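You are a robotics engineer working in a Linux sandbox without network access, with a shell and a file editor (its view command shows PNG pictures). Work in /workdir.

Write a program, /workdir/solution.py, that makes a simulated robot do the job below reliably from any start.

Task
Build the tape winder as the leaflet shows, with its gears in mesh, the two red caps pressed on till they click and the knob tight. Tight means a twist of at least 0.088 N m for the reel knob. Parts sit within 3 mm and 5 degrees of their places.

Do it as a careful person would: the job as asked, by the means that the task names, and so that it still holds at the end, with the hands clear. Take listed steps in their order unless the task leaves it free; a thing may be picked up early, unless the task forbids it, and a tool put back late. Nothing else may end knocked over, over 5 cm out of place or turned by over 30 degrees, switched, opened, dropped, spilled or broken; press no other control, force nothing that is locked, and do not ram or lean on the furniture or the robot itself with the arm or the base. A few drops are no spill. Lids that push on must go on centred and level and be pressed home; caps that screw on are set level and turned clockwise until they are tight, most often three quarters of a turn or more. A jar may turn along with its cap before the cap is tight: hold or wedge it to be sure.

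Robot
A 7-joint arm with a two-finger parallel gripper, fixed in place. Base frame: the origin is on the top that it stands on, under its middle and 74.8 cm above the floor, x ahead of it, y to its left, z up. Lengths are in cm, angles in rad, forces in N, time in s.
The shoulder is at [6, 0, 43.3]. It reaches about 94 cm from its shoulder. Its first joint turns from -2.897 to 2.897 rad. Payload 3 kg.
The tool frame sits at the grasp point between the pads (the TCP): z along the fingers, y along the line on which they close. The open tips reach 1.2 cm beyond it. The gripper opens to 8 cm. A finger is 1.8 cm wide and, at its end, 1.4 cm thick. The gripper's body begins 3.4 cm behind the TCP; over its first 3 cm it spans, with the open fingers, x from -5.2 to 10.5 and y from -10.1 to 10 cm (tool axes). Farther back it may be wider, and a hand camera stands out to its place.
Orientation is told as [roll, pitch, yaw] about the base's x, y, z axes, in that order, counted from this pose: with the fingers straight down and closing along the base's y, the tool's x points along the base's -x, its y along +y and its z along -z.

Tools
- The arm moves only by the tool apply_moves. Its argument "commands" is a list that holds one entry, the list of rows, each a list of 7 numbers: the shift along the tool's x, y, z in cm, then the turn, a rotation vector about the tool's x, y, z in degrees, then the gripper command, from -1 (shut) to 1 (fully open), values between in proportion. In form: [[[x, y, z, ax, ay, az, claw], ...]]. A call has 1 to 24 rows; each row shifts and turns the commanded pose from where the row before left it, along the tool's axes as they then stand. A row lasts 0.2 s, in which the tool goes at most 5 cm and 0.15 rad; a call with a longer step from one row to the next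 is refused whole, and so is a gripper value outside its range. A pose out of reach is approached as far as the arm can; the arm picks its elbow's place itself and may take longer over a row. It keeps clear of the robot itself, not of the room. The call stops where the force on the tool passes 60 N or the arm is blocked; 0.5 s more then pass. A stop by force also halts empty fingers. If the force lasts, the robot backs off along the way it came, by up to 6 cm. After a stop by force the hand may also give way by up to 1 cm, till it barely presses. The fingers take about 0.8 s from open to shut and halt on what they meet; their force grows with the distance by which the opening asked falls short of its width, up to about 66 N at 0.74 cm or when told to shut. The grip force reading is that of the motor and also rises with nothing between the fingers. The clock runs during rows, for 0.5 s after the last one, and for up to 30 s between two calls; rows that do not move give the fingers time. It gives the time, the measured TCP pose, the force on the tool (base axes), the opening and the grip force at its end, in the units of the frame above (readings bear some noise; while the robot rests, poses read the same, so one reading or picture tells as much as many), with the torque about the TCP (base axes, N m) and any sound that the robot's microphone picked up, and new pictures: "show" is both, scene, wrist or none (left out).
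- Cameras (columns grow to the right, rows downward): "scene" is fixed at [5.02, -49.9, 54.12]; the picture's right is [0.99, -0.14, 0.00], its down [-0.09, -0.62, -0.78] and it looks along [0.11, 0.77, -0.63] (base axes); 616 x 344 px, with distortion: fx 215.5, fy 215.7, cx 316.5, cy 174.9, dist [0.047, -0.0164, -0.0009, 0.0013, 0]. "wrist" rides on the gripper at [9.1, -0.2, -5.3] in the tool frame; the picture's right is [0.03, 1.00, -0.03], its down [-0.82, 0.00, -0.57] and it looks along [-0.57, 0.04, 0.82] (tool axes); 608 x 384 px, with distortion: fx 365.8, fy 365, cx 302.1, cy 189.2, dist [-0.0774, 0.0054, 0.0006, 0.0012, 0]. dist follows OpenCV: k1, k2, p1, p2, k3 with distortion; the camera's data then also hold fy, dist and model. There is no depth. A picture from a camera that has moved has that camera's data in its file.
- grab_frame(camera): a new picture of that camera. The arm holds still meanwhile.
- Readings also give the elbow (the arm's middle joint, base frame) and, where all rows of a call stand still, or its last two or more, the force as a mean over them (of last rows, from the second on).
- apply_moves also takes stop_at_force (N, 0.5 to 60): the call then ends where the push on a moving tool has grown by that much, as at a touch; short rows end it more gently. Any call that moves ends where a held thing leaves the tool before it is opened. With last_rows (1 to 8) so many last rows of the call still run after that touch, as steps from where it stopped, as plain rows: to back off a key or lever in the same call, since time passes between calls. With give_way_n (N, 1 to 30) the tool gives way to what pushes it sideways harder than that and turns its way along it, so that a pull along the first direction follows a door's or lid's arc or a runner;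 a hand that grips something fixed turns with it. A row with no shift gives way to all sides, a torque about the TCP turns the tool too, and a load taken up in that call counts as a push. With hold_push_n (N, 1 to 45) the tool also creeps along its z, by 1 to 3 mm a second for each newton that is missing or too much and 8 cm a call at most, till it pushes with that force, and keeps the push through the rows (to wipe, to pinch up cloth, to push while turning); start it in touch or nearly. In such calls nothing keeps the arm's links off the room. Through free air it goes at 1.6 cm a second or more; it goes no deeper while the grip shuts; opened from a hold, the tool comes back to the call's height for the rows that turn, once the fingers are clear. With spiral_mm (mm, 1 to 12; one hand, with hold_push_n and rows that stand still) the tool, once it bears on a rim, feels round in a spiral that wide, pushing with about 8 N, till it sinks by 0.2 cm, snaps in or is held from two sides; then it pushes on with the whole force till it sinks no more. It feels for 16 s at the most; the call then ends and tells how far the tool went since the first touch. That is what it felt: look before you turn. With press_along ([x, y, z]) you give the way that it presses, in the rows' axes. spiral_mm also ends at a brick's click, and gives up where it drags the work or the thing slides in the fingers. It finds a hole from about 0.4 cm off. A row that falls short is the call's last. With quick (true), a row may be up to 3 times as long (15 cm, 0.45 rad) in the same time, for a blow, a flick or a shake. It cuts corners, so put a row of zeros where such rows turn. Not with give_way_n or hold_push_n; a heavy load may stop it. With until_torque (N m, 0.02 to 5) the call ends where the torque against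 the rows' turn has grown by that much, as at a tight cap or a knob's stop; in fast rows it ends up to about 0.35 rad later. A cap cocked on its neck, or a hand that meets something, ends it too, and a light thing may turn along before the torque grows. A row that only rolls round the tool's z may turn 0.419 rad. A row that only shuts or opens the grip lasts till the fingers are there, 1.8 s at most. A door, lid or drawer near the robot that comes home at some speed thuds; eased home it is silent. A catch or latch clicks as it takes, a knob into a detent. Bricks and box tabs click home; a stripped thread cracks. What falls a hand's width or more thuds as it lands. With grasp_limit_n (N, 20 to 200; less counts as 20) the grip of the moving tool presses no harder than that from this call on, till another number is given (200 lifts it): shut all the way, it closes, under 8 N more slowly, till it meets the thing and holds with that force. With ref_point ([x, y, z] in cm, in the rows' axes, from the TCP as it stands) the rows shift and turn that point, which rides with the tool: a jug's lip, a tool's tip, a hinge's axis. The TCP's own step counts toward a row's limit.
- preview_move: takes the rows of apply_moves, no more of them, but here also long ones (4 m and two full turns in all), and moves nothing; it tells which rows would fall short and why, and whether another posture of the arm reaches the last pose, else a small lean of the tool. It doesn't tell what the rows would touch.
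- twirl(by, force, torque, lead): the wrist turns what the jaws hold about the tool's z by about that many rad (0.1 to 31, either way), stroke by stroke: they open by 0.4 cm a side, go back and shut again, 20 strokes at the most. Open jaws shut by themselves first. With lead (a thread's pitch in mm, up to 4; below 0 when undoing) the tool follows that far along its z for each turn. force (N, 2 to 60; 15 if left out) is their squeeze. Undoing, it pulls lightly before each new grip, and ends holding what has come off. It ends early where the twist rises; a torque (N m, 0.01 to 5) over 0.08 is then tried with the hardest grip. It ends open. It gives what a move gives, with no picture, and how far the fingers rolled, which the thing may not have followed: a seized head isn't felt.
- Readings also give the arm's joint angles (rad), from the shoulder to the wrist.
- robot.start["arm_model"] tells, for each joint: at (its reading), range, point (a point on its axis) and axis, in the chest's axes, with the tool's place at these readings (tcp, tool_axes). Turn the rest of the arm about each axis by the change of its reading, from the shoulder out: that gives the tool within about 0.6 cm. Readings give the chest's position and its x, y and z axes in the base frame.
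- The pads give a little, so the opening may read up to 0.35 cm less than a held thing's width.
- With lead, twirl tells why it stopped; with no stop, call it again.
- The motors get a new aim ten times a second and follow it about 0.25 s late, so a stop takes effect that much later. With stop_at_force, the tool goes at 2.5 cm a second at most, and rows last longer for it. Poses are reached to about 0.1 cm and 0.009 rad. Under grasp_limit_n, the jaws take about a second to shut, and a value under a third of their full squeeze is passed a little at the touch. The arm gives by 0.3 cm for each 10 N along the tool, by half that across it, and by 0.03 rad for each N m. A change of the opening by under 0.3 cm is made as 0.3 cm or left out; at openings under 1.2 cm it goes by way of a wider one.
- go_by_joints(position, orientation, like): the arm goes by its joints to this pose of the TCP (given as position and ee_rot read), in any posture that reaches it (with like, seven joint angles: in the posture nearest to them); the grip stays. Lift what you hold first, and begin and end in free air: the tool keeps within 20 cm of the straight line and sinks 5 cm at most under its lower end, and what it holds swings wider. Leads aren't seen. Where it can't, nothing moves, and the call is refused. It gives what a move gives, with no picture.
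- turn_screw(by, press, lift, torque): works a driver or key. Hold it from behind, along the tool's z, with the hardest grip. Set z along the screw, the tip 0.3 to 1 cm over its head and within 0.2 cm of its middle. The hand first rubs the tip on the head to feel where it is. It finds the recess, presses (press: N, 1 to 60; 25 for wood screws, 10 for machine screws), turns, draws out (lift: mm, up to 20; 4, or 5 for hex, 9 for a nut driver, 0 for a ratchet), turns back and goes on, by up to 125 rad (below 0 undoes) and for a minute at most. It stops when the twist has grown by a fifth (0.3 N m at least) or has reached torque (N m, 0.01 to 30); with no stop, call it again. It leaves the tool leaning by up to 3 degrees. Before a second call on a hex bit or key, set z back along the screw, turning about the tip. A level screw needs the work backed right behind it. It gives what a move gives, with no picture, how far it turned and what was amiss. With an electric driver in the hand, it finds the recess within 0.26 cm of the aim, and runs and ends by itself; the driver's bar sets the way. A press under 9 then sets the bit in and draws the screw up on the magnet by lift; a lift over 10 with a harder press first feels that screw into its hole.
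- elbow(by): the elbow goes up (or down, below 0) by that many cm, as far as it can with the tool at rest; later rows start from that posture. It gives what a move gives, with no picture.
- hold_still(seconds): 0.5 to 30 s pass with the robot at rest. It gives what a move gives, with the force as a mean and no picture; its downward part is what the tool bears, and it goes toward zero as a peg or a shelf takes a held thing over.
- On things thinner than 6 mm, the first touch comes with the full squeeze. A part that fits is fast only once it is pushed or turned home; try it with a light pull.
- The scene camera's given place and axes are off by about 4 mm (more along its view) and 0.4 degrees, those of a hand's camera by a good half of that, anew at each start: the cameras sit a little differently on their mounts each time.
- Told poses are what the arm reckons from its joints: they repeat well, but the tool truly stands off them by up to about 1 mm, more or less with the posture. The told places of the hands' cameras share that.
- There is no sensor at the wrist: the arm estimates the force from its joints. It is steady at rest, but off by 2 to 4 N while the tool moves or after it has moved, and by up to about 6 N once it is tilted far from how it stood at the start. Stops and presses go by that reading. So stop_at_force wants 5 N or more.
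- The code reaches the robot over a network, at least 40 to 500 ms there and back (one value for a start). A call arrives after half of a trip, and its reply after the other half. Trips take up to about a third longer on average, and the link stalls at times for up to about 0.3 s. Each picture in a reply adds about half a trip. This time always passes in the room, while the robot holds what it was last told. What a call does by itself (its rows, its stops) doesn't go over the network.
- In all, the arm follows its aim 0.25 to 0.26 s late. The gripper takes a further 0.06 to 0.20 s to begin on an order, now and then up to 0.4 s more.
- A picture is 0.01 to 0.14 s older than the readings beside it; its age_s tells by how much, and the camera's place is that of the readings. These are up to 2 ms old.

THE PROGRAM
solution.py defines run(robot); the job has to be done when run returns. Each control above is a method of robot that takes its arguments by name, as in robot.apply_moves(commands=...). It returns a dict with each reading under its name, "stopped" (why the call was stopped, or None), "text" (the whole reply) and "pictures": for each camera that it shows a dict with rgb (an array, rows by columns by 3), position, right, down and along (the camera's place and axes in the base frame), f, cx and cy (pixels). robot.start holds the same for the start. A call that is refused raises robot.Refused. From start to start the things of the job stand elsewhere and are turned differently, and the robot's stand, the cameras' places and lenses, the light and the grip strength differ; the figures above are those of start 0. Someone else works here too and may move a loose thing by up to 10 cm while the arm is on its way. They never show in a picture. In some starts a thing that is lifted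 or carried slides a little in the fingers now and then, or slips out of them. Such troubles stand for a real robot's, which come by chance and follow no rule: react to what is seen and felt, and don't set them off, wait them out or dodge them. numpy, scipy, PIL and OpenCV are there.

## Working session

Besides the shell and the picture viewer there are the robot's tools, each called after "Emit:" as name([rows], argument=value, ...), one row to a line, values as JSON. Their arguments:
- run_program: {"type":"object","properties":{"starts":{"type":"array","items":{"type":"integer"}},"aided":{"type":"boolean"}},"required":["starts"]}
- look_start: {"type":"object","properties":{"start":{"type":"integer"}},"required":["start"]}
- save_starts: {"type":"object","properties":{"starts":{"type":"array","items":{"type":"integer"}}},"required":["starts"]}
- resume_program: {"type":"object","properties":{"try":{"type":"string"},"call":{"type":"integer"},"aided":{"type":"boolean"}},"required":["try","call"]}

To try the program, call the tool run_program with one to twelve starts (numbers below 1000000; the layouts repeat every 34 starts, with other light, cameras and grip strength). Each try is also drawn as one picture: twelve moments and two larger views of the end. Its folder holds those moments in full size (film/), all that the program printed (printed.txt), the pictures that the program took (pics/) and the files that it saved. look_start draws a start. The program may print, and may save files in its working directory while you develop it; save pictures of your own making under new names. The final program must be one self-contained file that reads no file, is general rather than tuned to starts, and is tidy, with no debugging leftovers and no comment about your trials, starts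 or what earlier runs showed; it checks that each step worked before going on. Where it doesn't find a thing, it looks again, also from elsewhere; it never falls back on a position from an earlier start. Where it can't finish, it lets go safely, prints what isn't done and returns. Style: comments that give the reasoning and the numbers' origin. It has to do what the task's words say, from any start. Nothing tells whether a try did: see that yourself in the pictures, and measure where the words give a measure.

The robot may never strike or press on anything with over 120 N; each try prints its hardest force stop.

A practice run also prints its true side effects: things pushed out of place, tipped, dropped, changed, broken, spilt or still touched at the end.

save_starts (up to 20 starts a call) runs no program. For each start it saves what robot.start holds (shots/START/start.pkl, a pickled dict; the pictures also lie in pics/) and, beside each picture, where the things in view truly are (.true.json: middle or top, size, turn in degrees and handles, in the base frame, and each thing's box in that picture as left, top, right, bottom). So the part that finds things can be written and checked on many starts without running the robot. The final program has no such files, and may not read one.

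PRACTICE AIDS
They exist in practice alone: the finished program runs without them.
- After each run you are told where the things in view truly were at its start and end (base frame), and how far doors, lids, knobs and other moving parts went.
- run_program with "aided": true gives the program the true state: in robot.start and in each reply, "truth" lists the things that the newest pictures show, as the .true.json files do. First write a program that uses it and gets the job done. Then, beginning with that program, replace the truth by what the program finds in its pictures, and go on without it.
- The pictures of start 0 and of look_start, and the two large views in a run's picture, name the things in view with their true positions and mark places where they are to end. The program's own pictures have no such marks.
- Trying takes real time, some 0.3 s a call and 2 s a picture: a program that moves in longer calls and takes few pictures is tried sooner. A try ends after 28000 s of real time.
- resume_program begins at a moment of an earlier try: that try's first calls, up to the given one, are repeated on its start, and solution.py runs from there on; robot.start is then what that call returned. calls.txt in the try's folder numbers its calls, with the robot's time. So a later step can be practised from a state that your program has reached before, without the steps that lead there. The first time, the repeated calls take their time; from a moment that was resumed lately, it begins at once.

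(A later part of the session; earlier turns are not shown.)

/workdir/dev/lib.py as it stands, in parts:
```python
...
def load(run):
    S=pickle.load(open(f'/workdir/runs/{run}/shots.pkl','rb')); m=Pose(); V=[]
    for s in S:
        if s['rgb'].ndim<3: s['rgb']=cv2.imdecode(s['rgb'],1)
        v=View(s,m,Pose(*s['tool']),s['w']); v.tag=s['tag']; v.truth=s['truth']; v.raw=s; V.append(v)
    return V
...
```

```bash
cd /workdir && grep -A22 twirl runs/017_start22/log.txt | cut -c1-400 | head -80; tail -12 runs/017_start22/log.txt
```

```text
[702]   twirl [-0.02 -0.13  0.5 ] time_s: 1185.7
position: [24.19, -49.05, 9.02]
ee_rot: [-0.016, 0.147, -1.217]
wrist_force: [-0.3, -0.3, 1.1]
mean force: [-0.19, 0.29, 1.41]
wrist_torque: [-0.04, -0.11, 0.0]
gripper_width: 3.93
gripper_force: 0.1
joint angles: [-0.944, 0.658, -0.237, 2.138, 0.281, 0.525, -0.185]
elbow: [19.51, -21.89, 63.41]
chest position: [0.01, 0.0, 43.3]
chest axes: [[1.0, 0.0, 0.0], [0.0, 1.0, 0.0], [0.0, 0.0, 1.0]]
stops so far: 2, the hardest at 73 N
fingers rolled: 12.601
strokes: 6
[703]   twirl [ 0.04 -0.22  0.83] time_s: 1241.6
position: [24.26, -49.13, 9.35]
ee_rot: [-0.021, 0.143, -1.271]
wrist_force: [0.8, -0.7, -1.0]
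mean force: [0.79, -0.79, -0.86]
wrist_torque: [0.05, 0.05, -0.09]
gripper_width: 3.99
gripper_force: 0.1
joint angles: [-0.874, 0.661, -0.304, 2.136, 0.361, 0.543, -0.187]
elbow: [20.61, -21.2, 63.4]
chest position: [0.01, 0.0, 43.3]
chest axes: [[1.0, 0.0, 0.0], [0.0, 1.0, 0.0], [0.0, 0.0, 1.0]]
stops so far: 2, the hardest at 73 N
fingers rolled: 12.601
strokes: 6
[704]    ! twirl None the grip shut on nothing False [ 24.3  -49.35   9.93]
[704]   twirl [ 0.17 -0.39  1.41] time_s: 1271.1
position: [24.3, -49.35, 9.93]
ee_rot: [0.033, 0.14, -0.921]
wrist_force: [-0.4, -0.6, 0.9]
wrist_torque: [-0.05, -0.08, 0.02]
gripper_width: 0.0
gripper_force: 25.7
joint angles: [-0.932, 0.639, -0.253, 2.138, 0.295, 0.545, -0.489]
elbow: [19.41, -21.5, 63.9]
chest position: [0.01, 0.0, 43.3]
chest axes: [[1.0, 0.0, 0.0], [0.0, 1.0, 0.0], [0.0, 0.0, 1.0]]
stops so far: 2, the hardest at 73 N
fingers rolled: 3.683
strokes: 3
stopped: the grip shut on nothing
[709]   base 0.586 1 [-0.02 -0.01 -0.1 ] [-0.05 -0.03 -0.43]
[709]   gear -2.907 0.585
[709]   gear -2.073 0.000
[709]   check 0.456 [-0.04  0.03  0.4 ] 5.013
[709] real 2377.271 cpu 291.178
elbow: [19.41, -21.5, 63.9]
chest position: [0.01, 0.0, 43.3]
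chest axes: [[1.0, 0.0, 0.0], [0.0, 1.0, 0.0], [0.0, 0.0, 1.0]]
stops so far: 2, the hardest at 73 N
fingers rolled: 3.683
strokes: 3
stopped: the grip shut on nothing
[709]   base 0.586 1 [-0.02 -0.01 -0.1 ] [-0.05 -0.03 -0.43]
[709]   gear -2.907 0.585
[709]   gear -2.073 0.000
[709]   check 0.456 [-0.04  0.03  0.4 ] 5.013
[709] real 2377.271 cpu 291.178
```

```bash
cd /workdir && sed -n 395,404p runs/017_start7/calls.txt | cut -c1-200; cat > dev/exp3.py <<'EOF'
import numpy as np
def short(o):
    return {k:o.get(k) for k in ('time_s','position','ee_rot','wrist_force','wrist_torque','gripper_width','gripper_force','fingers rolled','strokes','stopped','heard')}
def tr(robot):
    o=robot.grab_frame(camera='wrist')
    for t in o['truth']:
        if 'knob' in t['name'] or 'base' in t['name'] or 'flange' in t['name']: print('    ',{k:v for k,v in t.items() if k not in('box',)})
def run(robot):
    print(short(robot.start)); tr(robot)
    for k in range(8):
        o=robot.twirl(by=9,force=20,torque=0.07,lead=1.0); print(short(o)); tr(robot)
        if o['stopped']: print(o['text']); break
    o=robot.twirl(by=3,force=20,torque=0.12,lead=1.0); print(short(o)); tr(robot); print(o['text'])
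EOF
cp dev/exp3.py solution.py
```

```text
395 561.7 s grab_frame
396 563.2 s apply_moves
397 564.4 s apply_moves
398 565.4 s apply_moves
399 566.5 s apply_moves
400 571.9 s apply_moves
401 577.3 s apply_moves
402 582.7 s apply_moves
403 588.1 s apply_moves
404 590.7 s apply_moves
```

Emit:
resume_program(try="017_start7", call=399, aided=true)

```text
start 7: the program ran to its end; ended at 762 s after 11 calls; force stops 0; side effects: the hand isn't clear of winder top flange; picture: runs/018_start7/film.png
truly, at the start (base frame, cm): large gear middle [17.1, -29.7, 2.0], turned 53.0 degrees; idler gear middle [27.4, -8.4, 0.9], turned -16.0 degrees; reel gear middle [49.4, -40.7, 2.3], turned 33.0 degrees; crank middle [25.7, -19.2, 2.1], turned 30.0 degrees; lower flange middle [59.1, -55.7, 1.2], turned -148.0 degrees; label tape coil middle [45.8, -44.8, 1.0], turned -62.0 degrees; upper flange middle [41.1, -57.9, 1.0], turned 2.0 degrees; guide roller middle [22.5, -35.6, 1.4], turned 79.0 degrees; spindle cap middle [26.9, -47.3, 0.1], turned -98.0 degrees; spindle cap middle [31.0, -30.7, 1.0], turned 113.0 degrees; reel knob middle [33.6, -42.1, 1.1], turned 31.0 degrees; winder base middle [40.0, -30.3, 4.1], turned -52.0 degrees; work board middle [36.2, -33.2, 0.0], turned -52.0 degrees; leaflet middle [61.7, -19.4, 12.7], turned -54.0 degrees
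truly, at the end (base frame, cm): large gear middle [36.4, -25.7, 3.5], turned 39.0 degrees; idler gear middle [38.8, -28.8, 2.4], turned 173.0 degrees; reel gear middle [40.6, -31.0, 3.8], turned 38.0 degrees; crank middle [35.6, -24.8, 5.9], turned -51.0 degrees; lower flange middle [40.6, -31.1, 5.0], turned -142.0 degrees; label tape coil middle [40.6, -31.1, 5.1], turned -86.0 degrees; upper flange middle [40.6, -31.1, 6.5], turned -5.0 degrees; guide roller middle [43.3, -37.0, 5.1], turned 72.0 degrees; spindle cap middle [36.4, -25.7, 5.8], turned -179.0 degrees; spindle cap middle [38.8, -28.7, 3.5], turned 17.0 degrees; reel knob middle [40.6, -31.0, 7.8], turned 104.0 degrees; winder base middle [40.0, -30.4, 4.1], turned -52.0 degrees; work board middle [36.2, -33.3, 0.0], turned -52.0 degrees; leaflet middle [61.7, -19.4, 12.7], turned -54.0 degrees
: 5, 'stopped': 'the twist at the wrist rose to the torque asked for', 'heard': None}
     {'name': 'lower flange', 'centre': [40.6, -31.1, 5.0], 'size': [5.3, 5.3, 1.6], 'yaw': -142.0, 'tilt': 0, 'foot_top_z': [4.2, 5.8]}
     {'name': 'upper flange', 'centre': [40.6, -31.1, 6.5], 'size': [5.3, 5.3, 1.2], 'yaw': -5.0, 'tilt': 0, 'foot_top_z': [5.8, 7.1]}
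     {'name': 'reel knob', 'centre': [40.6, -31.0, 7.8], 'size': [2.7, 2.7, 1.3], 'yaw': 102.0, 'tilt': 0, 'foot_top_z': [7.2, 8.5]}
     {'name': 'winder base', 'centre': [40.0, -30.4, 4.1], 'size': [19.1, 8.6, 7.4], 'yaw': -52.0, 'tilt': 0, 'foot_top_z': [0.4, 7.8]}
time_s: 748.1
position: [40.65, -31.11, 8.59]
ee_rot: [0.002, 0.059, -0.878]
wrist_force: [-1.2, 1.9, -2.6]
mean force: [-1.15, 1.99, -2.61]
wrist_torque: [-0.18, -0.18, -0.04]
gripper_width: 4.05
gripper_force: 0.0
joint angles: [-0.515, 0.564, -0.155, 2.386, 0.37, 0.272, -0.131]
elbow: [26.0, -12.8, 65.69]
chest position: [-0.0, -0.01, 43.31]
chest axes: [[1.0, 0.0, 0.0], [0.0, 1.0, 0.0], [0.0, 0.0, 1.0]]
fingers rolled: 8.308
strokes: 5
stopped: the twist at the wrist rose to the torque asked for
{'time_s': 761.3, 'position': [40.64, -31.11, 8.57], 'ee_rot': [0.002, 0.057, -0.963], 'wrist_force': [-1.4, 1.4, 0.0], 'wrist_torque': [-0.05, -0.16, 0.15], 'gripper_width': 3.97, 'gripper_force': 0.1, 'fingers rolled': 0.052, 'strokes': 2, 'stopped': 'the twist at the wrist rose to the torque asked for', 'heard': None}
     {'name': 'lower flange', 'centre': [40.6, -31.1, 5.0], 'size': [5.3, 5.3, 1.6], 'yaw': -142.0, 'tilt': 0, 'foot_top_z': [4.2, 5.8]}
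     {'name': 'upper flange', 'centre': [40.6, -31.1, 6.5], 'size': [5.3, 5.3, 1.2], 'yaw': -5.0, 'tilt': 0, 'foot_top_z': [5.8, 7.1]}
     {'name': 'reel knob', 'centre': [40.6, -31.0, 7.8], 'size': [2.7, 2.7, 1.3], 'yaw': 104.0, 'tilt': 0, 'foot_top_z': [7.2, 8.5]}
     {'name': 'winder base', 'centre': [40.0, -30.4, 4.1], 'size': [19.1, 8.6, 7.4], 'yaw': -52.0, 'tilt': 0, 'foot_top_z': [0.4, 7.8]}
time_s: 761.3
position: [40.64, -31.11, 8.57]
ee_rot: [0.002, 0.057, -0.963]
wrist_force: [-1.4, 1.4, 0.0]
mean force: [-1.54, 1.53, -0.01]
wrist_torque: [-0.05, -0.16, 0.15]
gripper_width: 3.97
gripper_force: 0.1
joint angles: [-0.508, 0.565, -0.161, 2.386, 0.403, 0.272, -0.073]
elbow: [26.2, -12.71, 65.6]
chest position: [-0.0, -0.01, 43.31]
chest axes: [[1.0, 0.0, 0.0], [0.0, 1.0, 0.0], [0.0, 0.0, 1.0]]
fingers rolled: 0.052
strokes: 2
stopped: the twist at the wrist rose to the torque asked for
```

```bash
cd /workdir && grep -e "^{" -e "reel knob" runs/018_start7/printed.txt | cut -c1-400; ls runs/018_start7 runs/018_start7/pics
```

```text
{'time_s': 566.5, 'position': [40.67, -31.15, 9.11], 'ee_rot': [0.002, 0.054, -0.908], 'wrist_force': [0.6, 2.7, 0.8], 'wrist_torque': [-0.27, -0.02, 0.15], 'gripper_width': 2.54, 'gripper_force': 35.1, 'fingers rolled': None, 'strokes': None, 'stopped': "stopped in row 3: the force on the tool changed by as much as was asked; the commanded pose now lies on the row's line, as far along as the tool
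     {'name': 'reel knob', 'centre': [40.6, -31.1, 8.4], 'size': [2.7, 2.7, 1.3], 'yaw': -21.0, 'tilt': 0, 'foot_top_z': [7.7, 9.0]}
{'time_s': 612.4, 'position': [40.67, -31.17, 8.94], 'ee_rot': [0.019, 0.052, -0.496], 'wrist_force': [-0.8, 0.6, 0.5], 'wrist_torque': [-0.13, -0.16, -0.01], 'gripper_width': 3.97, 'gripper_force': 0.0, 'fingers rolled': 9.006, 'strokes': 5, 'stopped': None, 'heard': None}
     {'name': 'reel knob', 'centre': [40.6, -31.1, 8.2], 'size': [2.7, 2.7, 1.3], 'yaw': -178.0, 'tilt': 0, 'foot_top_z': [7.6, 8.9]}
{'time_s': 650.4, 'position': [40.61, -31.12, 8.8], 'ee_rot': [-0.042, -0.038, 3.07], 'wrist_force': [-1.9, 0.5, -0.4], 'wrist_torque': [-0.1, -0.21, 0.06], 'gripper_width': 3.97, 'gripper_force': 0.1, 'fingers rolled': 9.006, 'strokes': 4, 'stopped': None, 'heard': None}
     {'name': 'reel knob', 'centre': [40.6, -31.1, 8.1], 'size': [2.7, 2.7, 1.3], 'yaw': 26.0, 'tilt': 0, 'foot_top_z': [7.4, 8.8]}
{'time_s': 695.1, 'position': [40.69, -31.12, 8.72], 'ee_rot': [-0.051, -0.026, -2.796], 'wrist_force': [-1.9, 0.4, -0.9], 'wrist_torque': [-0.04, -0.19, 0.05], 'gripper_width': 4.08, 'gripper_force': 0.0, 'fingers rolled': 9.006, 'strokes': 4, 'stopped': None, 'heard': None}
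     {'name': 'reel knob', 'centre': [40.6, -31.1, 8.0], 'size': [2.7, 2.7, 1.3], 'yaw': -130.0, 'tilt': 0, 'foot_top_z': [7.3, 8.6]}
{'time_s': 748.1, 'position': [40.65, -31.11, 8.59], 'ee_rot': [0.002, 0.059, -0.878], 'wrist_force': [-1.2, 1.9, -2.6], 'wrist_torque': [-0.18, -0.18, -0.04], 'gripper_width': 4.05, 'gripper_force': 0.0, 'fingers rolled': 8.308, 'strokes': 5, 'stopped': 'the twist at the wrist rose to the torque asked for', 'heard': None}
     {'name': 'reel knob', 'centre': [40.6, -31.0, 7.8], 'size': [2.7, 2.7, 1.3], 'yaw': 102.0, 'tilt': 0, 'foot_top_z': [7.2, 8.5]}
{'time_s': 761.3, 'position': [40.64, -31.11, 8.57], 'ee_rot': [0.002, 0.057, -0.963], 'wrist_force': [-1.4, 1.4, 0.0], 'wrist_torque': [-0.05, -0.16, 0.15], 'gripper_width': 3.97, 'gripper_force': 0.1, 'fingers rolled': 0.052, 'strokes': 2, 'stopped': 'the twist at the wrist rose to the torque asked for', 'heard': None}
     {'name': 'reel knob', 'centre': [40.6, -31.0, 7.8], 'size': [2.7, 2.7, 1.3], 'yaw': 104.0, 'tilt': 0, 'foot_top_z': [7.2, 8.5]}
runs/018_start7:
calls.txt
film
film.png
pics
printed.txt
solution.py

runs/018_start7/pics:
443_wrist.json
443_wrist.png
446_wrist.json
446_wrist.png
449_wrist.json
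449_wrist.png
452_wrist.json
452_wrist.png
455_wrist.json
455_wrist.png
457_wrist.json
457_wrist.png
```

View /workdir/runs/018_start7/film.png

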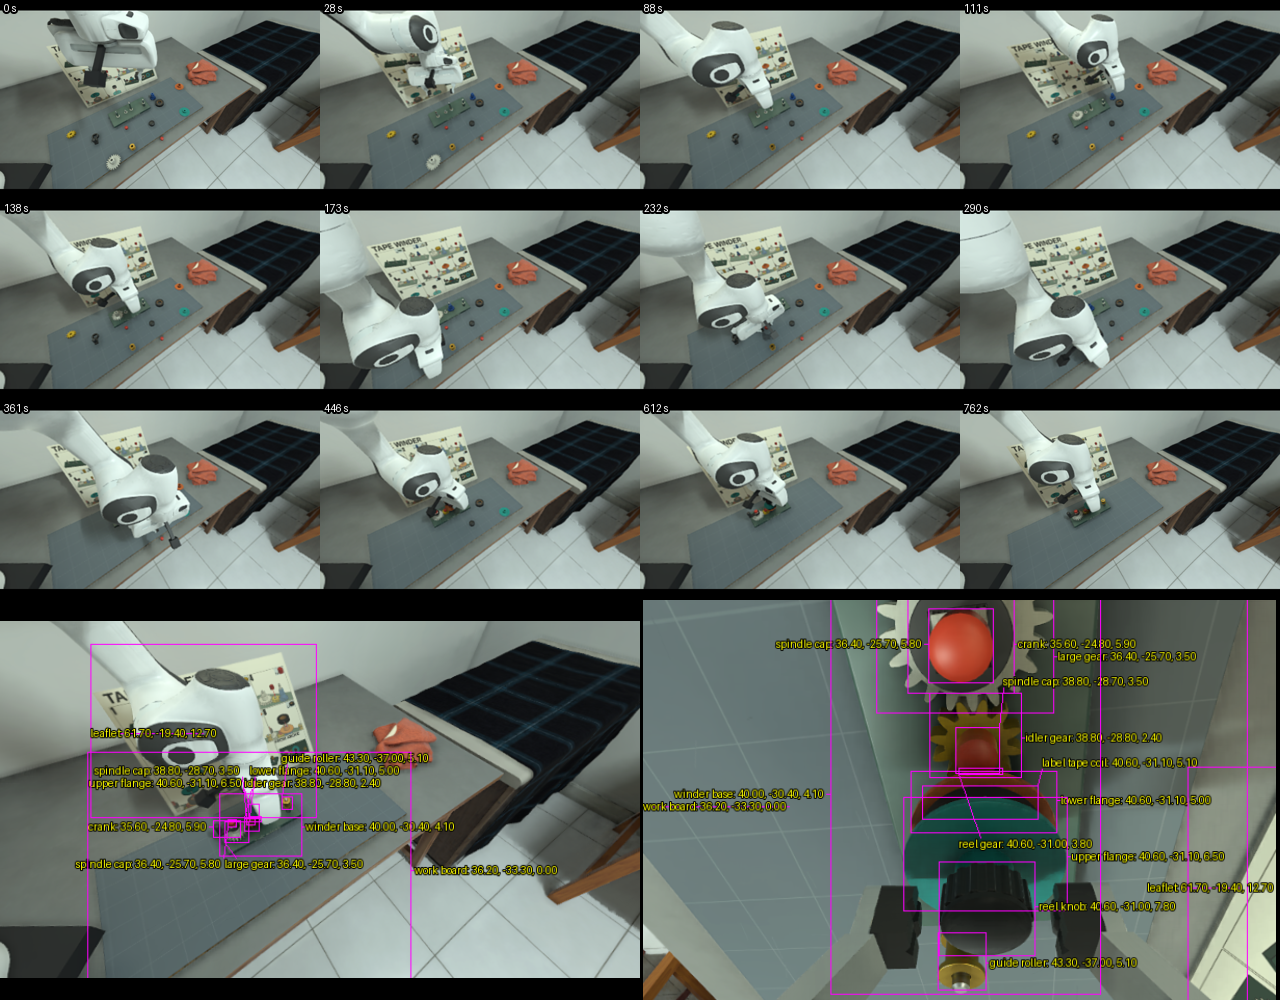

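```bash
cd /workdir && tail -12 runs/018_start7/calls.txt; cat > dev/exp3.py <<'EOF'
import numpy as np
def tr(o):
    return [(t['name'][:6],t['yaw']) for t in o['truth'] if 'knob' in t['name'] or 'base' in t['name'] or 'flange' in t['name']]
def step(robot,deg,**k):
    o=robot.apply_moves(commands=[[[0,0,0,0,0,deg,-1]]+[[0,0,0,0,0,0,-1]]*3],show='wrist',**k)
    print(deg,'%.1f'%np.degrees(o['ee_rot'][2]),o['joint angles'][6],o['wrist_torque'],o['wrist_force'],o['gripper_width'],o['gripper_force'],tr(o),o.get('heard'),o['stopped'])
def run(robot):
    print(robot.start['wrist_torque'])
    step(robot,0,grasp_limit_n=200); step(robot,0)
    for k in range(8): step(robot,-1.5)
    step(robot,-15)
    for k in range(24): step(robot,2)
    robot.apply_moves(commands=[[[0,0,0.1,0,0,0,-1]]*7])
    for k in range(12): step(robot,3)
EOF
cp dev/exp3.py solution.py
```

```text
399 566.5 s apply_moves
400 566.6 s grab_frame
401 612.4 s twirl
402 612.4 s grab_frame
403 650.4 s twirl
404 650.5 s grab_frame
405 695.1 s twirl
406 695.2 s grab_frame
407 748.1 s twirl
408 748.2 s grab_frame
409 761.3 s twirl
410 761.4 s grab_frame
```

Emit:
resume_program(try="018_start7", call=409, aided=true)

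```text
start 7: the program ran to its end; ended at 831 s after 48 calls; force stops 0; side effects: winder knob is still touched; picture: runs/019_start7/film.png
truly, at the start (base frame, cm): large gear middle [17.1, -29.7, 2.0], turned 53.0 degrees; idler gear middle [27.4, -8.4, 0.9], turned -16.0 degrees; reel gear middle [49.4, -40.7, 2.3], turned 33.0 degrees; crank middle [25.7, -19.2, 2.1], turned 30.0 degrees; lower flange middle [59.1, -55.7, 1.2], turned -148.0 degrees; label tape coil middle [45.8, -44.8, 1.0], turned -62.0 degrees; upper flange middle [41.1, -57.9, 1.0], turned 2.0 degrees; guide roller middle [22.5, -35.6, 1.4], turned 79.0 degrees; spindle cap middle [26.9, -47.3, 0.1], turned -98.0 degrees; spindle cap middle [31.0, -30.7, 1.0], turned 113.0 degrees; reel knob middle [33.6, -42.1, 1.1], turned 31.0 degrees; winder base middle [40.0, -30.3, 4.1], turned -52.0 degrees; work board middle [36.2, -33.2, 0.0], turned -52.0 degrees; leaflet middle [61.7, -19.4, 12.7], turned -54.0 degrees
truly, at the end (base frame, cm): large gear middle [38.2, -24.6, 3.5], turned 24.0 degrees; idler gear middle [39.7, -28.1, 2.4], turned 158.0 degrees; reel gear middle [40.8, -30.8, 3.8], turned 22.0 degrees; crank middle [37.7, -23.5, 5.9], turned -65.0 degrees; lower flange middle [40.8, -30.9, 5.0], turned -158.0 degrees; label tape coil middle [40.7, -30.9, 5.1], turned -101.0 degrees; upper flange middle [40.8, -30.9, 6.5], turned -20.0 degrees; guide roller middle [41.9, -37.3, 5.1], turned 56.0 degrees; spindle cap middle [38.2, -24.5, 5.8], turned 165.0 degrees; spindle cap middle [39.7, -28.1, 3.5], turned 1.0 degrees; reel knob middle [40.8, -30.8, 7.8], turned 85.0 degrees; winder base middle [40.5, -30.0, 4.1], turned -68.0 degrees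; work board middle [36.2, -33.3, 0.0], turned -52.0 degrees; leaflet middle [61.7, -19.4, 12.7], turned -54.0 degrees
6] [-1.0, 1.8, 0.0] 2.51 57.9 [('lower ', -149.0), ('upper ', -11.0), ('reel k', 94.0), ('winder', -58.0)] None None
2 -69.2 0.117 [0.31, -0.26, 0.53] [-1.6, 2.9, -0.6] 2.51 58.1 [('lower ', -150.0), ('upper ', -13.0), ('reel k', 93.0), ('winder', -60.0)] None None
2 -71.7 0.148 [-0.09, -0.22, 0.47] [-1.6, 2.9, -1.6] 2.51 57.5 [('lower ', -152.0), ('upper ', -15.0), ('reel k', 91.0), ('winder', -62.0)] None None
2 -73.4 0.173 [0.15, -0.16, 0.46] [-0.8, 2.9, 1.2] 2.51 57.9 [('lower ', -154.0), ('upper ', -16.0), ('reel k', 89.0), ('winder', -63.0)] None None
2 -75.2 0.195 [0.13, -0.29, 0.5] [-0.7, 3.2, -0.3] 2.51 57.8 [('lower ', -155.0), ('upper ', -18.0), ('reel k', 88.0), ('winder', -65.0)] None None
3 -78.4 0.246 [0.08, 0.0, 0.57] [-4.1, 6.4, 17.0] 2.51 57.9 [('lower ', -155.0), ('upper ', -18.0), ('reel k', 88.0), ('winder', -65.0)] None None
3 -80.9 0.283 [0.02, 0.09, 0.7] [-4.7, 5.3, 17.6] 2.54 58.2 [('lower ', -155.0), ('upper ', -18.0), ('reel k', 88.0), ('winder', -65.0)] None None
3 -83.8 0.319 [-0.05, -0.02, 0.67] [-3.4, 3.7, 17.8] 2.54 58.3 [('lower ', -155.0), ('upper ', -18.0), ('reel k', 87.0), ('winder', -65.0)] None None
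3 -87.1 0.365 [0.09, 0.08, 0.69] [-4.4, 3.2, 18.5] 2.54 58.1 [('lower ', -155.0), ('upper ', -18.0), ('reel k', 87.0), ('winder', -65.0)] None None
3 -90.1 0.398 [-0.16, -0.31, 0.76] [-5.1, 2.4, 12.3] 2.57 57.8 [('lower ', -155.0), ('upper ', -18.0), ('reel k', 87.0), ('winder', -65.0)] None None
3 -93.1 0.438 [0.0, -0.17, 0.72] [-4.0, 1.2, 14.5] 2.57 58.0 [('lower ', -155.0), ('upper ', -18.0), ('reel k', 87.0), ('winder', -65.0)] None None
3 -96.5 0.489 [0.05, -0.22, 0.6] [-6.3, 1.9, 14.4] 2.57 58.4 [('lower ', -155.0), ('upper ', -18.0), ('reel k', 88.0), ('winder', -65.0)] None None
3 -99.8 0.531 [0.04, -0.17, 0.45] [-5.7, -0.6, 14.7] 2.54 57.8 [('lower ', -155.0), ('upper ', -18.0), ('reel k', 88.0), ('winder', -65.0)] None None
3 -102.7 0.571 [0.1, -0.24, 0.55] [-6.1, -1.2, 12.3] 2.54 57.8 [('lower ', -156.0), ('upper ', -18.0), ('reel k', 87.0), ('winder', -65.0)] None None
3 -105.2 0.606 [0.07, -0.36, 0.6] [-7.5, 1.6, 11.8] 2.54 57.8 [('lower ', -156.0), ('upper ', -18.0), ('reel k', 87.0), ('winder', -65.0)] None None
3 -108.3 0.653 [0.04, -0.36, 0.67] [-3.0, 0.3, 11.0] 2.54 58.2 [('lower ', -157.0), ('upper ', -19.0), ('reel k', 86.0), ('winder', -66.0)] None None
3 -111.2 0.696 [-0.08, -0.33, 0.59] [-1.6, 1.2, 11.8] 2.54 58.0 [('lower ', -158.0), ('upper ', -20.0), ('reel k', 85.0), ('winder', -68.0)] None None
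```

```bash
cd /workdir && cut -c1-200 runs/019_start7/printed.txt | sed -e "s/('lower ', [-0-9.]*), ('upper ', [-0-9.]*), //" | head -40
```

```text
[-0.05, -0.16, 0.15]
0 -55.2 -0.072 [-0.06, -0.15, 0.1] [-1.6, 1.1, 0.3] 2.51 57.8 [('reel k', 104.0), ('winder', -52.0)] None None
0 -55.2 -0.072 [-0.06, -0.15, 0.1] [-1.0, 1.1, 0.0] 2.51 58.0 [('reel k', 104.0), ('winder', -52.0)] None None
-1.5 -53.8 -0.087 [-0.26, 0.01, 0.15] [1.1, 2.4, -0.4] 2.51 58.1 [('reel k', 105.0), ('winder', -52.0)] None None
-1.5 -52.2 -0.106 [-0.3, -0.09, -0.02] [-0.4, 4.0, -1.0] 2.51 58.0 [('reel k', 107.0), ('winder', -52.0)] None None
-1.5 -50.7 -0.124 [-0.2, -0.22, -0.17] [-1.5, 3.3, -2.2] 2.51 57.8 [('reel k', 108.0), ('winder', -52.0)] None None
-1.5 -49.3 -0.143 [-0.22, -0.08, 0.03] [-0.7, 2.2, -2.2] 2.51 58.0 [('reel k', 109.0), ('winder', -52.0)] None None
-1.5 -47.8 -0.166 [-0.17, 0.13, 0.0] [0.4, 2.3, -1.8] 2.51 58.2 [('reel k', 111.0), ('winder', -52.0)] None None
-1.5 -46.5 -0.178 [-0.26, 0.21, 0.03] [0.9, 1.7, 0.9] 2.51 57.8 [('reel k', 112.0), ('winder', -52.0)] None None
-1.5 -45.0 -0.202 [-0.39, 0.01, -0.07] [-0.6, 2.0, -1.5] 2.51 57.9 [('reel k', 114.0), ('winder', -52.0)] None None
-1.5 -43.3 -0.227 [-0.16, 0.07, 0.1] [1.2, 1.4, -0.1] 2.51 57.7 [('reel k', 115.0), ('winder', -52.0)] None None
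-15 -28.2 -0.408 [-0.7, 0.11, 0.01] [-0.6, 4.1, -0.1] 2.51 57.8 [('reel k', 130.0), ('winder', -52.0)] None None
2 -30.2 -0.394 [-0.53, 0.15, -0.01] [0.8, 3.7, -1.7] 2.51 57.9 [('reel k', 128.0), ('winder', -52.0)] None None
2 -32.2 -0.363 [-0.51, 0.06, -0.03] [-0.2, 3.6, 0.1] 2.51 57.7 [('reel k', 127.0), ('winder', -52.0)] None None
2 -34.0 -0.337 [-0.39, 0.01, -0.01] [-0.7, 2.0, -1.7] 2.51 58.3 [('reel k', 125.0), ('winder', -52.0)] None None
2 -36.2 -0.314 [-0.44, 0.02, 0.04] [-0.9, 2.8, 0.5] 2.51 58.3 [('reel k', 123.0), ('winder', -52.0)] None None
2 -38.0 -0.284 [-0.52, 0.23, 0.04] [0.7, 3.6, 0.5] 2.51 58.2 [('reel k', 121.0), ('winder', -52.0)] None None
2 -40.3 -0.262 [-0.24, 0.1, 0.16] [-0.2, 1.2, 0.3] 2.51 58.4 [('reel k', 118.0), ('winder', -52.0)] None None
2 -42.1 -0.239 [-0.2, 0.06, 0.01] [0.8, 0.1, 0.7] 2.51 58.4 [('reel k', 117.0), ('winder', -52.0)] None None
2 -44.3 -0.206 [-0.2, -0.02, 0.06] [-0.6, 1.0, -0.6] 2.51 57.9 [('reel k', 114.0), ('winder', -52.0)] None None
2 -45.9 -0.185 [-0.28, -0.01, 0.04] [-1.1, 1.8, -0.1] 2.51 58.1 [('reel k', 113.0), ('winder', -52.0)] None None
2 -48.3 -0.154 [-0.2, -0.01, 0.01] [-1.0, 1.5, -0.3] 2.51 57.5 [('reel k', 111.0), ('winder', -52.0)] None None
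2 -50.1 -0.133 [-0.24, -0.19, -0.03] [-1.7, 2.0, 1.6] 2.51 58.3 [('reel k', 109.0), ('winder', -52.0)] None None
2 -52.0 -0.108 [-0.09, 0.03, -0.02] [0.0, -0.1, 0.9] 2.51 58.2 [('reel k', 107.0), ('winder', -52.0)] None None
2 -54.2 -0.082 [-0.09, -0.14, 0.03] [-1.5, 1.4, 0.1] 2.51 57.6 [('reel k', 105.0), ('winder', -52.0)] None None
2 -56.2 -0.058 [-0.28, -0.18, 0.03] [-1.8, 1.7, 0.1] 2.51 57.5 [('reel k', 103.0), ('winder', -52.0)] None None
2 -57.9 -0.037 [-0.4, -0.04, 0.03] [-1.8, 2.2, -1.9] 2.51 58.5 [('reel k', 102.0), ('winder', -52.0)] None None
2 -59.5 -0.012 [-0.08, 0.01, 0.37] [-0.7, 0.4, -1.1] 2.51 57.7 [('reel k', 101.0), ('winder', -52.0)] None None
2 -61.3 0.01 [-0.03, -0.36, 0.44] [-3.1, 1.2, -0.2] 2.51 58.2 [('reel k', 99.0), ('winder', -53.0)] None None
2 -63.1 0.03 [0.02, -0.08, 0.4] [-0.5, 1.5, -0.8] 2.51 57.3 [('reel k', 98.0), ('winder', -55.0)] None None
2 -65.3 0.059 [0.18, -0.28, 0.42] [-1.6, 1.5, 0.5] 2.51 58.0 [('reel k', 96.0), ('winder', -56.0)] None None
2 -67.5 0.091 [-0.01, -0.24, 0.56] [-1.0, 1.8, 0.0] 2.51 57.9 [('reel k', 94.0), ('winder', -58.0)] None None
2 -69.2 0.117 [0.31, -0.26, 0.53] [-1.6, 2.9, -0.6] 2.51 58.1 [('reel k', 93.0), ('winder', -60.0)] None None
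2 -71.7 0.148 [-0.09, -0.22, 0.47] [-1.6, 2.9, -1.6] 2.51 57.5 [('reel k', 91.0), ('winder', -62.0)] None None
2 -73.4 0.173 [0.15, -0.16, 0.46] [-0.8, 2.9, 1.2] 2.51 57.9 [('reel k', 89.0), ('winder', -63.0)] None None
2 -75.2 0.195 [0.13, -0.29, 0.5] [-0.7, 3.2, -0.3] 2.51 57.8 [('reel k', 88.0), ('winder', -65.0)] None None
3 -78.4 0.246 [0.08, 0.0, 0.57] [-4.1, 6.4, 17.0] 2.51 57.9 [('reel k', 88.0), ('winder', -65.0)] None None
3 -80.9 0.283 [0.02, 0.09, 0.7] [-4.7, 5.3, 17.6] 2.54 58.2 [('reel k', 88.0), ('winder', -65.0)] None None
3 -83.8 0.319 [-0.05, -0.02, 0.67] [-3.4, 3.7, 17.8] 2.54 58.3 [('reel k', 87.0), ('winder', -65.0)] None None
3 -87.1 0.365 [0.09, 0.08, 0.69] [-4.4, 3.2, 18.5] 2.54 58.1 [('reel k', 87.0), ('winder', -65.0)] None None
```

```bash
cd /workdir && sed -n 194,206p runs/017_start7/log.txt | cut -c1-200; sed -n 189,226p runs/017_start13/log.txt | cut -c1-200;  sed -n 208,217p runs/017_start6/log.txt | cut -c1-200
```

```text
[409] reel knob
[422]   base 0.470 11 [ -8.31 -10.79  -0.1 ] [ 0.02 -0.03 -7.95]
[422]   gear 0.493 0.562
[422]   gear -2.420 0.252
[422]   stock THOROUGH reel knob 0.555 [12.67 -9.54 -1.48] 70.568
[422] TROUBLE the fingers can't get at it 7.990
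[424] reel knob
[438]   base 0.487 1 [-0.07  0.05 -0.07] [-0.02  0.02  0.03]
[438]   gear 0.513 0.532
[438]   gear -1.409 0.135
[438]   stock THOROUGH reel knob 0.545 [ -0.49 -11.38  -0.34] 135.239
[438] TROUBLE the fingers can't get at it 7.990
[440] reel knob
[391] reel knob
[404]   base 0.422 11 [  4.78 -12.61   0.01] [-0.05  0.1   7.68]
[404]   gear 0.366 0.494
[404]   gear 0.072 0.117
[404]   stock THOROUGH reel knob 0.446 [57.27 10.29  7.79] 44.586
[409]   close 0.365 [57.28 10.3   7.79] [0.01 0.01 0.  ] 46.105 detour 0.000
[414]   grip [-0.06 -0.06 -0.06] -0.116 32.400
[421]   put down [59.5  24.38  0.85] 0.442
[427]   close 0.423 [59.46 24.38  0.79] [-0.03 -0.    0.07] 0.237 detour 0.000
[433]   grip [ 0.05  0.03 -0.02] -0.116 33.100
[434]   mount gaps 0.850 4.126 0.050
[440]   held 0.392 [-0.21  0.02  0.12] [ 0.02 -5.33  0.1 ] 2.820
[440]   base 0.506 1 [ 0.12  0.05 -0.07] [ 0.1  -0.   -0.01]
[440]   gear 0.307 0.766
[440]   gear -0.054 0.018
[443]   over [0.01 0.01 0.19]
[444]   down [0.04 0.03 0.68] [0.  2.3 0.1] 2.820 33.500
[445]   down [0.04 0.03 0.67] [-0.9  1.9  6.9] 2.820 33.500
[446]   down [0.04 0.03 0.67] [-1.1  2.1  6.9] 2.820 33.400
[447]   down [0.04 0.02 0.67] [-0.8  2.3  7.2] 2.820 34.000
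[448]   down [0.05 0.02 0.66] [-1.1  2.1  6.8] 2.820 33.800
[448] TROUBLE it doesn't go down on its spindle 2.820
[449]    ! apply_moves None stopped in row 6: the force on the tool passed its limit at 69 N (the readings are from after the stop); the commanded pose is now the measured one False [57.69 21.84  8.83
[452] reel knob
[465]   base 0.447 11 [ 1.9  11.29 -0.02] [0.07 0.08 6.55]
[465]   gear 0.089 0.454
[465]   gear -0.106 0.113
[465]   stock THOROUGH reel knob 0.701 [ 9.83 22.34  3.05] 43.173
[465] TROUBLE the fingers can't get at it 8.000
[467] reel knob
[480]   base 0.441 1 [-0.02  0.01 -0.04] [0.05 0.03 0.02]
[480]   gear -0.027 0.517
[480]   gear -3.974 0.145
[480]   stock THOROUGH reel knob 0.537 [46.24 38.25  1.08] 132.344
[486]   close 0.000 [45.24 38.54 -0.1 ] [-1.    0.29 -1.18] 0.014 detour 1.711
[486] TROUBLE it no longer lies where it was seen 4.500
[488] reel knob
[501]   base 0.428 1 [-0.01 -0.   -0.03] [ 0.08 -0.03 -0.03]
[445] reel knob
[458]   base 0.236 11 [  5.94 -14.37  -0.15] [ -0.02  -0.01 -22.48]
[458] TROUBLE the base isn't where it stood 8.010
[460] reel knob
[473]   base 0.468 11 [  1.03 -12.47  -0.12] [  0.04  -0.13 -22.4 ]
[473]   gear 3.064 0.540
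[473]   gear 4.034 0.184
[473]   stock THOROUGH reel knob 0.699 [10.65 -1.19 -0.17] 49.368
[473] TROUBLE the fingers can't get at it 8.010
[475] reel knob
```

```bash
cd /workdir && for s in 1 6 7 13 22; do echo == $s; awk '/\] tape coil$/{p=1} /\] upper flange$/{p=0} p' runs/017_start$s/log.txt | grep -v -e "gear " -e stock | cut -c1-190 | head -64; done
```

```text
== 1
[309] tape coil
[314]   close 0.802 [72.54  9.97  1.11] [ 0.01 -0.02  0.01] 0.082 detour 0.000
[321]   gently 0.120 0.066 0.000
[323]   gently 0.085 0.066 0.100
[325]   gently 0.050 0.066 0.000
[327]   gently 0.015 0.006 0.600
[329]   gently -0.020 0.006 0.100
[331]   gently -0.055 -0.024 3.300
[331]   grip [-0.01  0.01  0.04] -0.024 3.300
[332]   mount gaps 0.139 1.317 0.050
[334]    ! go_by_joints None the held thing left the tool; the commanded pose is now the measured one False [54.16 20.9  10.89]
[334] TROUBLE it slipped out of the fingers 4.810
[340]   put down [55.05  6.95  1.02] 0.323
[340] tape coil
[354]   base 0.495 1 [-0.01 -0.11  0.02] [-0.07  0.03  0.18]
[354] TROUBLE the fingers can't get at it 7.970
[356] tape coil
[369]   base 0.464 1 [-0.04  0.03 -0.04] [-0.1   0.05  0.02]
[369] TROUBLE the fingers can't get at it 7.970
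[371] tape coil
[384]   base 0.474 1 [ 0.03  0.02 -0.03] [-0.01  0.02  0.05]
[384] TROUBLE the fingers can't get at it 7.970
[386] tape coil
[399]   base 0.501 1 [-0.01 -0.02 -0.01] [-0.02  0.07  0.01]
[399] TROUBLE the fingers can't get at it 7.970
[401] tape coil
[414]   base 0.455 1 [-0.02  0.02 -0.05] [-0.1   0.01 -0.04]
[414] TROUBLE the fingers can't get at it 7.970
[416] tape coil
[429]   base 0.494 1 [ 0.02  0.01 -0.03] [-0.06  0.05  0.01]
[429] TROUBLE the fingers can't get at it 7.970
[431] real 1541.158 cpu 403.679
== 6
[339] tape coil
[344]   close 0.747 [51.76 -3.16  1.25] [0.   0.   0.07] 0.557 detour 0.000
[351]   gently 0.120 0.118 0.100
[353]   gently 0.085 0.118 0.000
[355]   gently 0.050 0.008 0.000
[357]   gently 0.015 0.008 0.100
[359]   gently -0.020 0.008 0.000
[361]   gently -0.055 -0.042 1.900
[361]   grip [-0.01 -0.02  0.07] -0.042 1.900
[362]   mount gaps 0.067 1.092 0.050
[368]   held 0.541 [-0.11  0.05 -0.02] [-0.05 -0.33 -0.02] 5.120
[368]   base 0.472 1 [-0.05  0.   -0.11] [ 0.   -0.06 -0.05]
[371]   over [-0.01  0.01  0.16]
[373]   down [0.03 0.03 0.  ] [-0.1 -1.1  0.5] 5.120 2.200
[378]   base 0.420 1 [ 0.05 -0.01 -0.11] [-0.06 -0.11  0.13]
[378]   check 0.722 [-0.09 -0.04  0.1 ] 0.231
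== 7
[312] tape coil
[317]   close 0.813 [ 45.84 -44.81   1.01] [ 0.04 -0.02  0.03] 0.083 detour 0.000
[324]   gently 0.120 0.177 0.000
[326]   gently 0.085 0.067 0.100
[328]   gently 0.050 0.067 0.100
[330]   gently 0.015 -0.013 0.700
[332]   gently -0.020 -0.013 1.200
[332]   grip [-0.09 -0.04 -0.  ] -0.013 1.200
[333]   mount gaps 0.140 1.553 0.050
[339]   held 0.466 [-0.02  0.01 -0.01] [ 0.52  1.66 -1.28] 4.560
[339]   base 0.539 1 [ 0.   -0.02 -0.08] [-0.09 -0.11 -0.1 ]
[342]   over [-0.03 -0.03  0.13]
[344]   down [ 0.02 -0.13 -0.04] [-1.8  2.6  4.7] 4.560 0.400
[349]   base 0.446 1 [-0.   -0.01 -0.08] [-0.16 -0.11  0.12]
[349]   check 0.769 [-0.   -0.09  0.11] 0.119
== 13
[291] tape coil
[296]   close 0.695 [66.16 22.21  0.78] [0.05 0.04 0.  ] 0.259 detour 0.000
[303]   gently 0.120 0.087 0.000
[305]   gently 0.085 0.087 0.100
[307]   gently 0.050 0.087 0.100
[309]   gently 0.015 0.017 1.500
[309]   grip [-0.02 -0.05 -0.05] 0.017 1.500
[310]   mount gaps 0.198 1.295 0.050
[316]   held 0.582 [-0.04  0.04 -0.02] [-0.05 -0.3  -0.03] 5.050
[316]   base 0.550 1 [ 0.02 -0.03 -0.07] [-0.02 -0.08  0.08]
[319]   over [-0.    0.04  0.21]
[321]   down [ 0.07  0.02 -0.09] [ 0.2 -0.9  0.6] 5.050 0.600
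[326]   base 0.423 1 [ 0.01  0.01 -0.07] [-0.03 -0.09  0.11]
[326]   check 0.761 [-0.08 -0.01  0.06] 0.091
== 22
[289] tape coil
[294]   close 0.737 [ 17.05 -48.63   0.96] [ 0.01 -0.01  0.  ] 0.384 detour 0.000
[301]   gently 0.120 0.082 0.000
[303]   gently 0.085 0.082 0.000
[305]   gently 0.050 0.082 0.000
[307]   gently 0.015 -0.028 0.100
[309]   gently -0.020 -0.028 0.100
[311]   gently -0.055 -0.028 0.100
[313]   gently -0.090 -0.108 0.500
[315]   gently -0.125 -0.128 0.400
[317]   gently -0.160 -0.128 0.500
[319]   gently -0.195 -0.218 0.200
[321]   gently -0.230 -0.198 0.100
[323]   gently -0.265 -0.278 0.400
[323]   grip [-0.01  0.08 -0.03] -0.278 0.400
[323] TROUBLE the fingers didn't close on it 4.200
[325] tape coil
[339]   base 0.425 1 [-0.07  0.09  0.  ] [-0.   -0.09  0.1 ]
[344]   close 0.776 [ 17.   -48.65   0.98] [-0.04  0.07  0.1 ] 0.531 detour 0.000
[351]   gently 0.120 0.122 0.000
[353]   gently 0.085 0.122 0.100
[355]   gently 0.050 0.012 0.000
[357]   gently 0.015 0.012 0.000
[359]   gently -0.020 0.012 0.100
[361]   gently -0.055 -0.028 1.400
[361]   grip [0.02 0.02 0.05] -0.028 1.400
[362]   mount gaps 0.098 1.566 0.050
[368]   held 0.181 [-0.03 -0.06 -0.06] [ 0.13  1.82 -0.45] 4.410
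[368] TROUBLE it has shifted too far between the fingers 4.410
[374]   put down [ 20.   -41.82   0.94] 0.020
[374] tape coil
[388]   base 0.448 1 [ 0.01  0.02 -0.05] [ 0.04 -0.08 -0.  ]
[393]   close 0.672 [ 20.09 -41.9    0.95] [ 0.01 -0.04 -0.01] 0.637 detour 0.000
[400]   gently 0.120 0.122 0.100
[402]   gently 0.085 0.122 0.100
[404]   gently 0.050 0.012 0.000
[406]   gently 0.015 0.012 0.000
[408]   gently -0.020 0.012 0.000
[410]   gently -0.055 -0.068 0.400
[412]   gently -0.090 -0.218 4.100
[412]   grip [0.08 0.03 0.  ] -0.218 4.100
[413]   mount gaps 0.095 1.613 0.050
[420]   held 0.144 [ 0.08  0.17 -0.3 ] [ 0.05  8.45 -0.36] 4.260
[420] TROUBLE it has shifted too far between the fingers 4.260
[426]   put down [ 19.99 -41.83   0.91] 0.358
[426] tape coil
[440]   base 0.460 1 [-0.05 -0.01  0.02] [0.02 0.12 0.08]
[445]   close 0.783 [ 20.03 -42.     0.99] [-0.02  0.03 -0.02] 0.173 detour 0.000
[452]   gently 0.120 0.122 0.000
[454]   gently 0.085 0.122 0.000
[456]   gently 0.050 0.012 0.100
[458]   gently 0.015 0.012 0.000
[460]   gently -0.020 0.012 0.000
[462]   gently -0.055 -0.028 2.300
[462]   grip [ 0.01 -0.05  0.04] -0.028 2.300
[463]   mount gaps 0.098 1.571 0.050
[470]   held 0.627 [-0.06  0.01  0.02] [ 0.06 -0.88  0.09] 4.450
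[470]   base 0.531 1 [ 0.08 -0.08 -0.05] [-0.18 -0.05 -0.28]
[473]   over [ 0.01 -0.06  0.19]
[475]   down [ 0.01 -0.05 -0.01] [-1.5 -0.1  5.6] 4.430 1.700
[480]   base 0.448 1 [ 0.01  0.01 -0.08] [-0.05  0.06 -0.06]
[480]   check 0.689 [-0.05 -0.04  0.11] 0.181
```

```bash
cd /workdir && cat dev/exp2.py | head -60; python3 - <<'EOF'
import pickle,cv2,numpy as np
T=[]
for r,tags in (('017_start22',(368,420,470)),('017_start7',(339,)),('017_start6',(368,)),('017_start13',(316,))):
    S=pickle.load(open(f'/workdir/runs/{r}/shots.pkl','rb'))
    for s in S:
        if s['tag'] in tags:
            im=cv2.imdecode(s['rgb'],1)[...,::-1]
            T.append(cv2.resize(im[170:384,150:450],None,fx=1.8,fy=1.8,interpolation=cv2.INTER_CUBIC))
            print(r,s['tag'],s['w'],s['tool'][1],[t for t in s['truth'] if 'coil' in t['name']])
cv2.imwrite('/tmp/a.png',np.vstack([np.hstack(T[:3]),np.hstack(T[3:6])]))
EOF
```

```text
def run(robot):
    robot.start["pictures"]=robot.grab_frame(camera="wrist")["pictures"]
    arm=Arm(robot); arm.claw=arm.opening/4-1; W=4.78*1.013; ims=[]
    def st(t,pic=True):
        print(t,arm.opening,arm.reply['gripper_force'],arm.reply['stopped'],end=' ')
        if pic:
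            o=robot.grab_frame(camera='wrist'); print([(t['centre'],t['size'],t['tilt']) for t in o['truth'] if 'coil' in t['name']])
            im=o['pictures']['wrist']['rgb'][180:,120:480].copy(); cv2.putText(im,t,(5,20),0,.6,(255,255,0),2); ims.append(im)
    st('start')
    for d in (-0.3,-0.2,-0.12,-0.06,0,0.05,0.1,0.15):
        arm.jaws(W-d,grasp_limit_n=200); st('d%.2f'%d,False)
        arm.glide(arm.aim.shifted(1*Z),5); arm.note(robot.hold_still(seconds=8)); st('up d%.2f'%d)
        arm.glide(arm.aim.shifted(-1*Z),2)
        arm.jaws(W+0.8)
    ims+= [0*ims[0]]*(9-len(ims))
    im=np.vstack([np.hstack(ims[k:k+3]) for k in (0,3,6)])[...,::-1]
    cv2.imwrite('x.png',np.uint8(255*(im/255.)**.6))
017_start22 368 4.41 [ 35.87 -44.99  10.22] [{'name': 'label tape coil', 'centre': [35.8, -45.0, 9.6], 'size': [4.5, 4.5, 1.3], 'yaw': 115.0, 'tilt': 8, 'foot_top_z': [8.7, 10.6]}]
017_start22 420 4.26 [ 35.84 -44.93  10.17] [{'name': 'label tape coil', 'centre': [35.9, -45.0, 9.8], 'size': [4.5, 4.5, 1.3], 'yaw': 86.0, 'tilt': 1, 'foot_top_z': [8.9, 10.7]}]
017_start22 470 4.45 [ 35.92 -45.1   10.22] [{'name': 'label tape coil', 'centre': [35.9, -45.1, 9.5], 'size': [4.5, 4.5, 1.3], 'yaw': 55.0, 'tilt': 0, 'foot_top_z': [8.8, 10.2]}]
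017_start7 339 4.56 [ 40.63 -31.19  10.37] [{'name': 'label tape coil', 'centre': [40.5, -31.1, 9.6], 'size': [4.6, 4.6, 1.3], 'yaw': -83.0, 'tilt': 3, 'foot_top_z': [8.8, 10.4]}]
017_start6 368 5.12 [54.88 15.06 11.35] [{'name': 'label tape coil', 'centre': [55.0, 15.1, 10.8], 'size': [5.2, 5.2, 1.5], 'yaw': -7.0, 'tilt': 0, 'foot_top_z': [9.9, 11.6]}]
017_start13 316 5.05 [50.67 22.82 10.95] [{'name': 'label tape coil', 'centre': [50.7, 22.8, 10.2], 'size': [5.0, 5.0, 1.4], 'yaw': -51.0, 'tilt': 0, 'foot_top_z': [9.4, 11.0]}]
```

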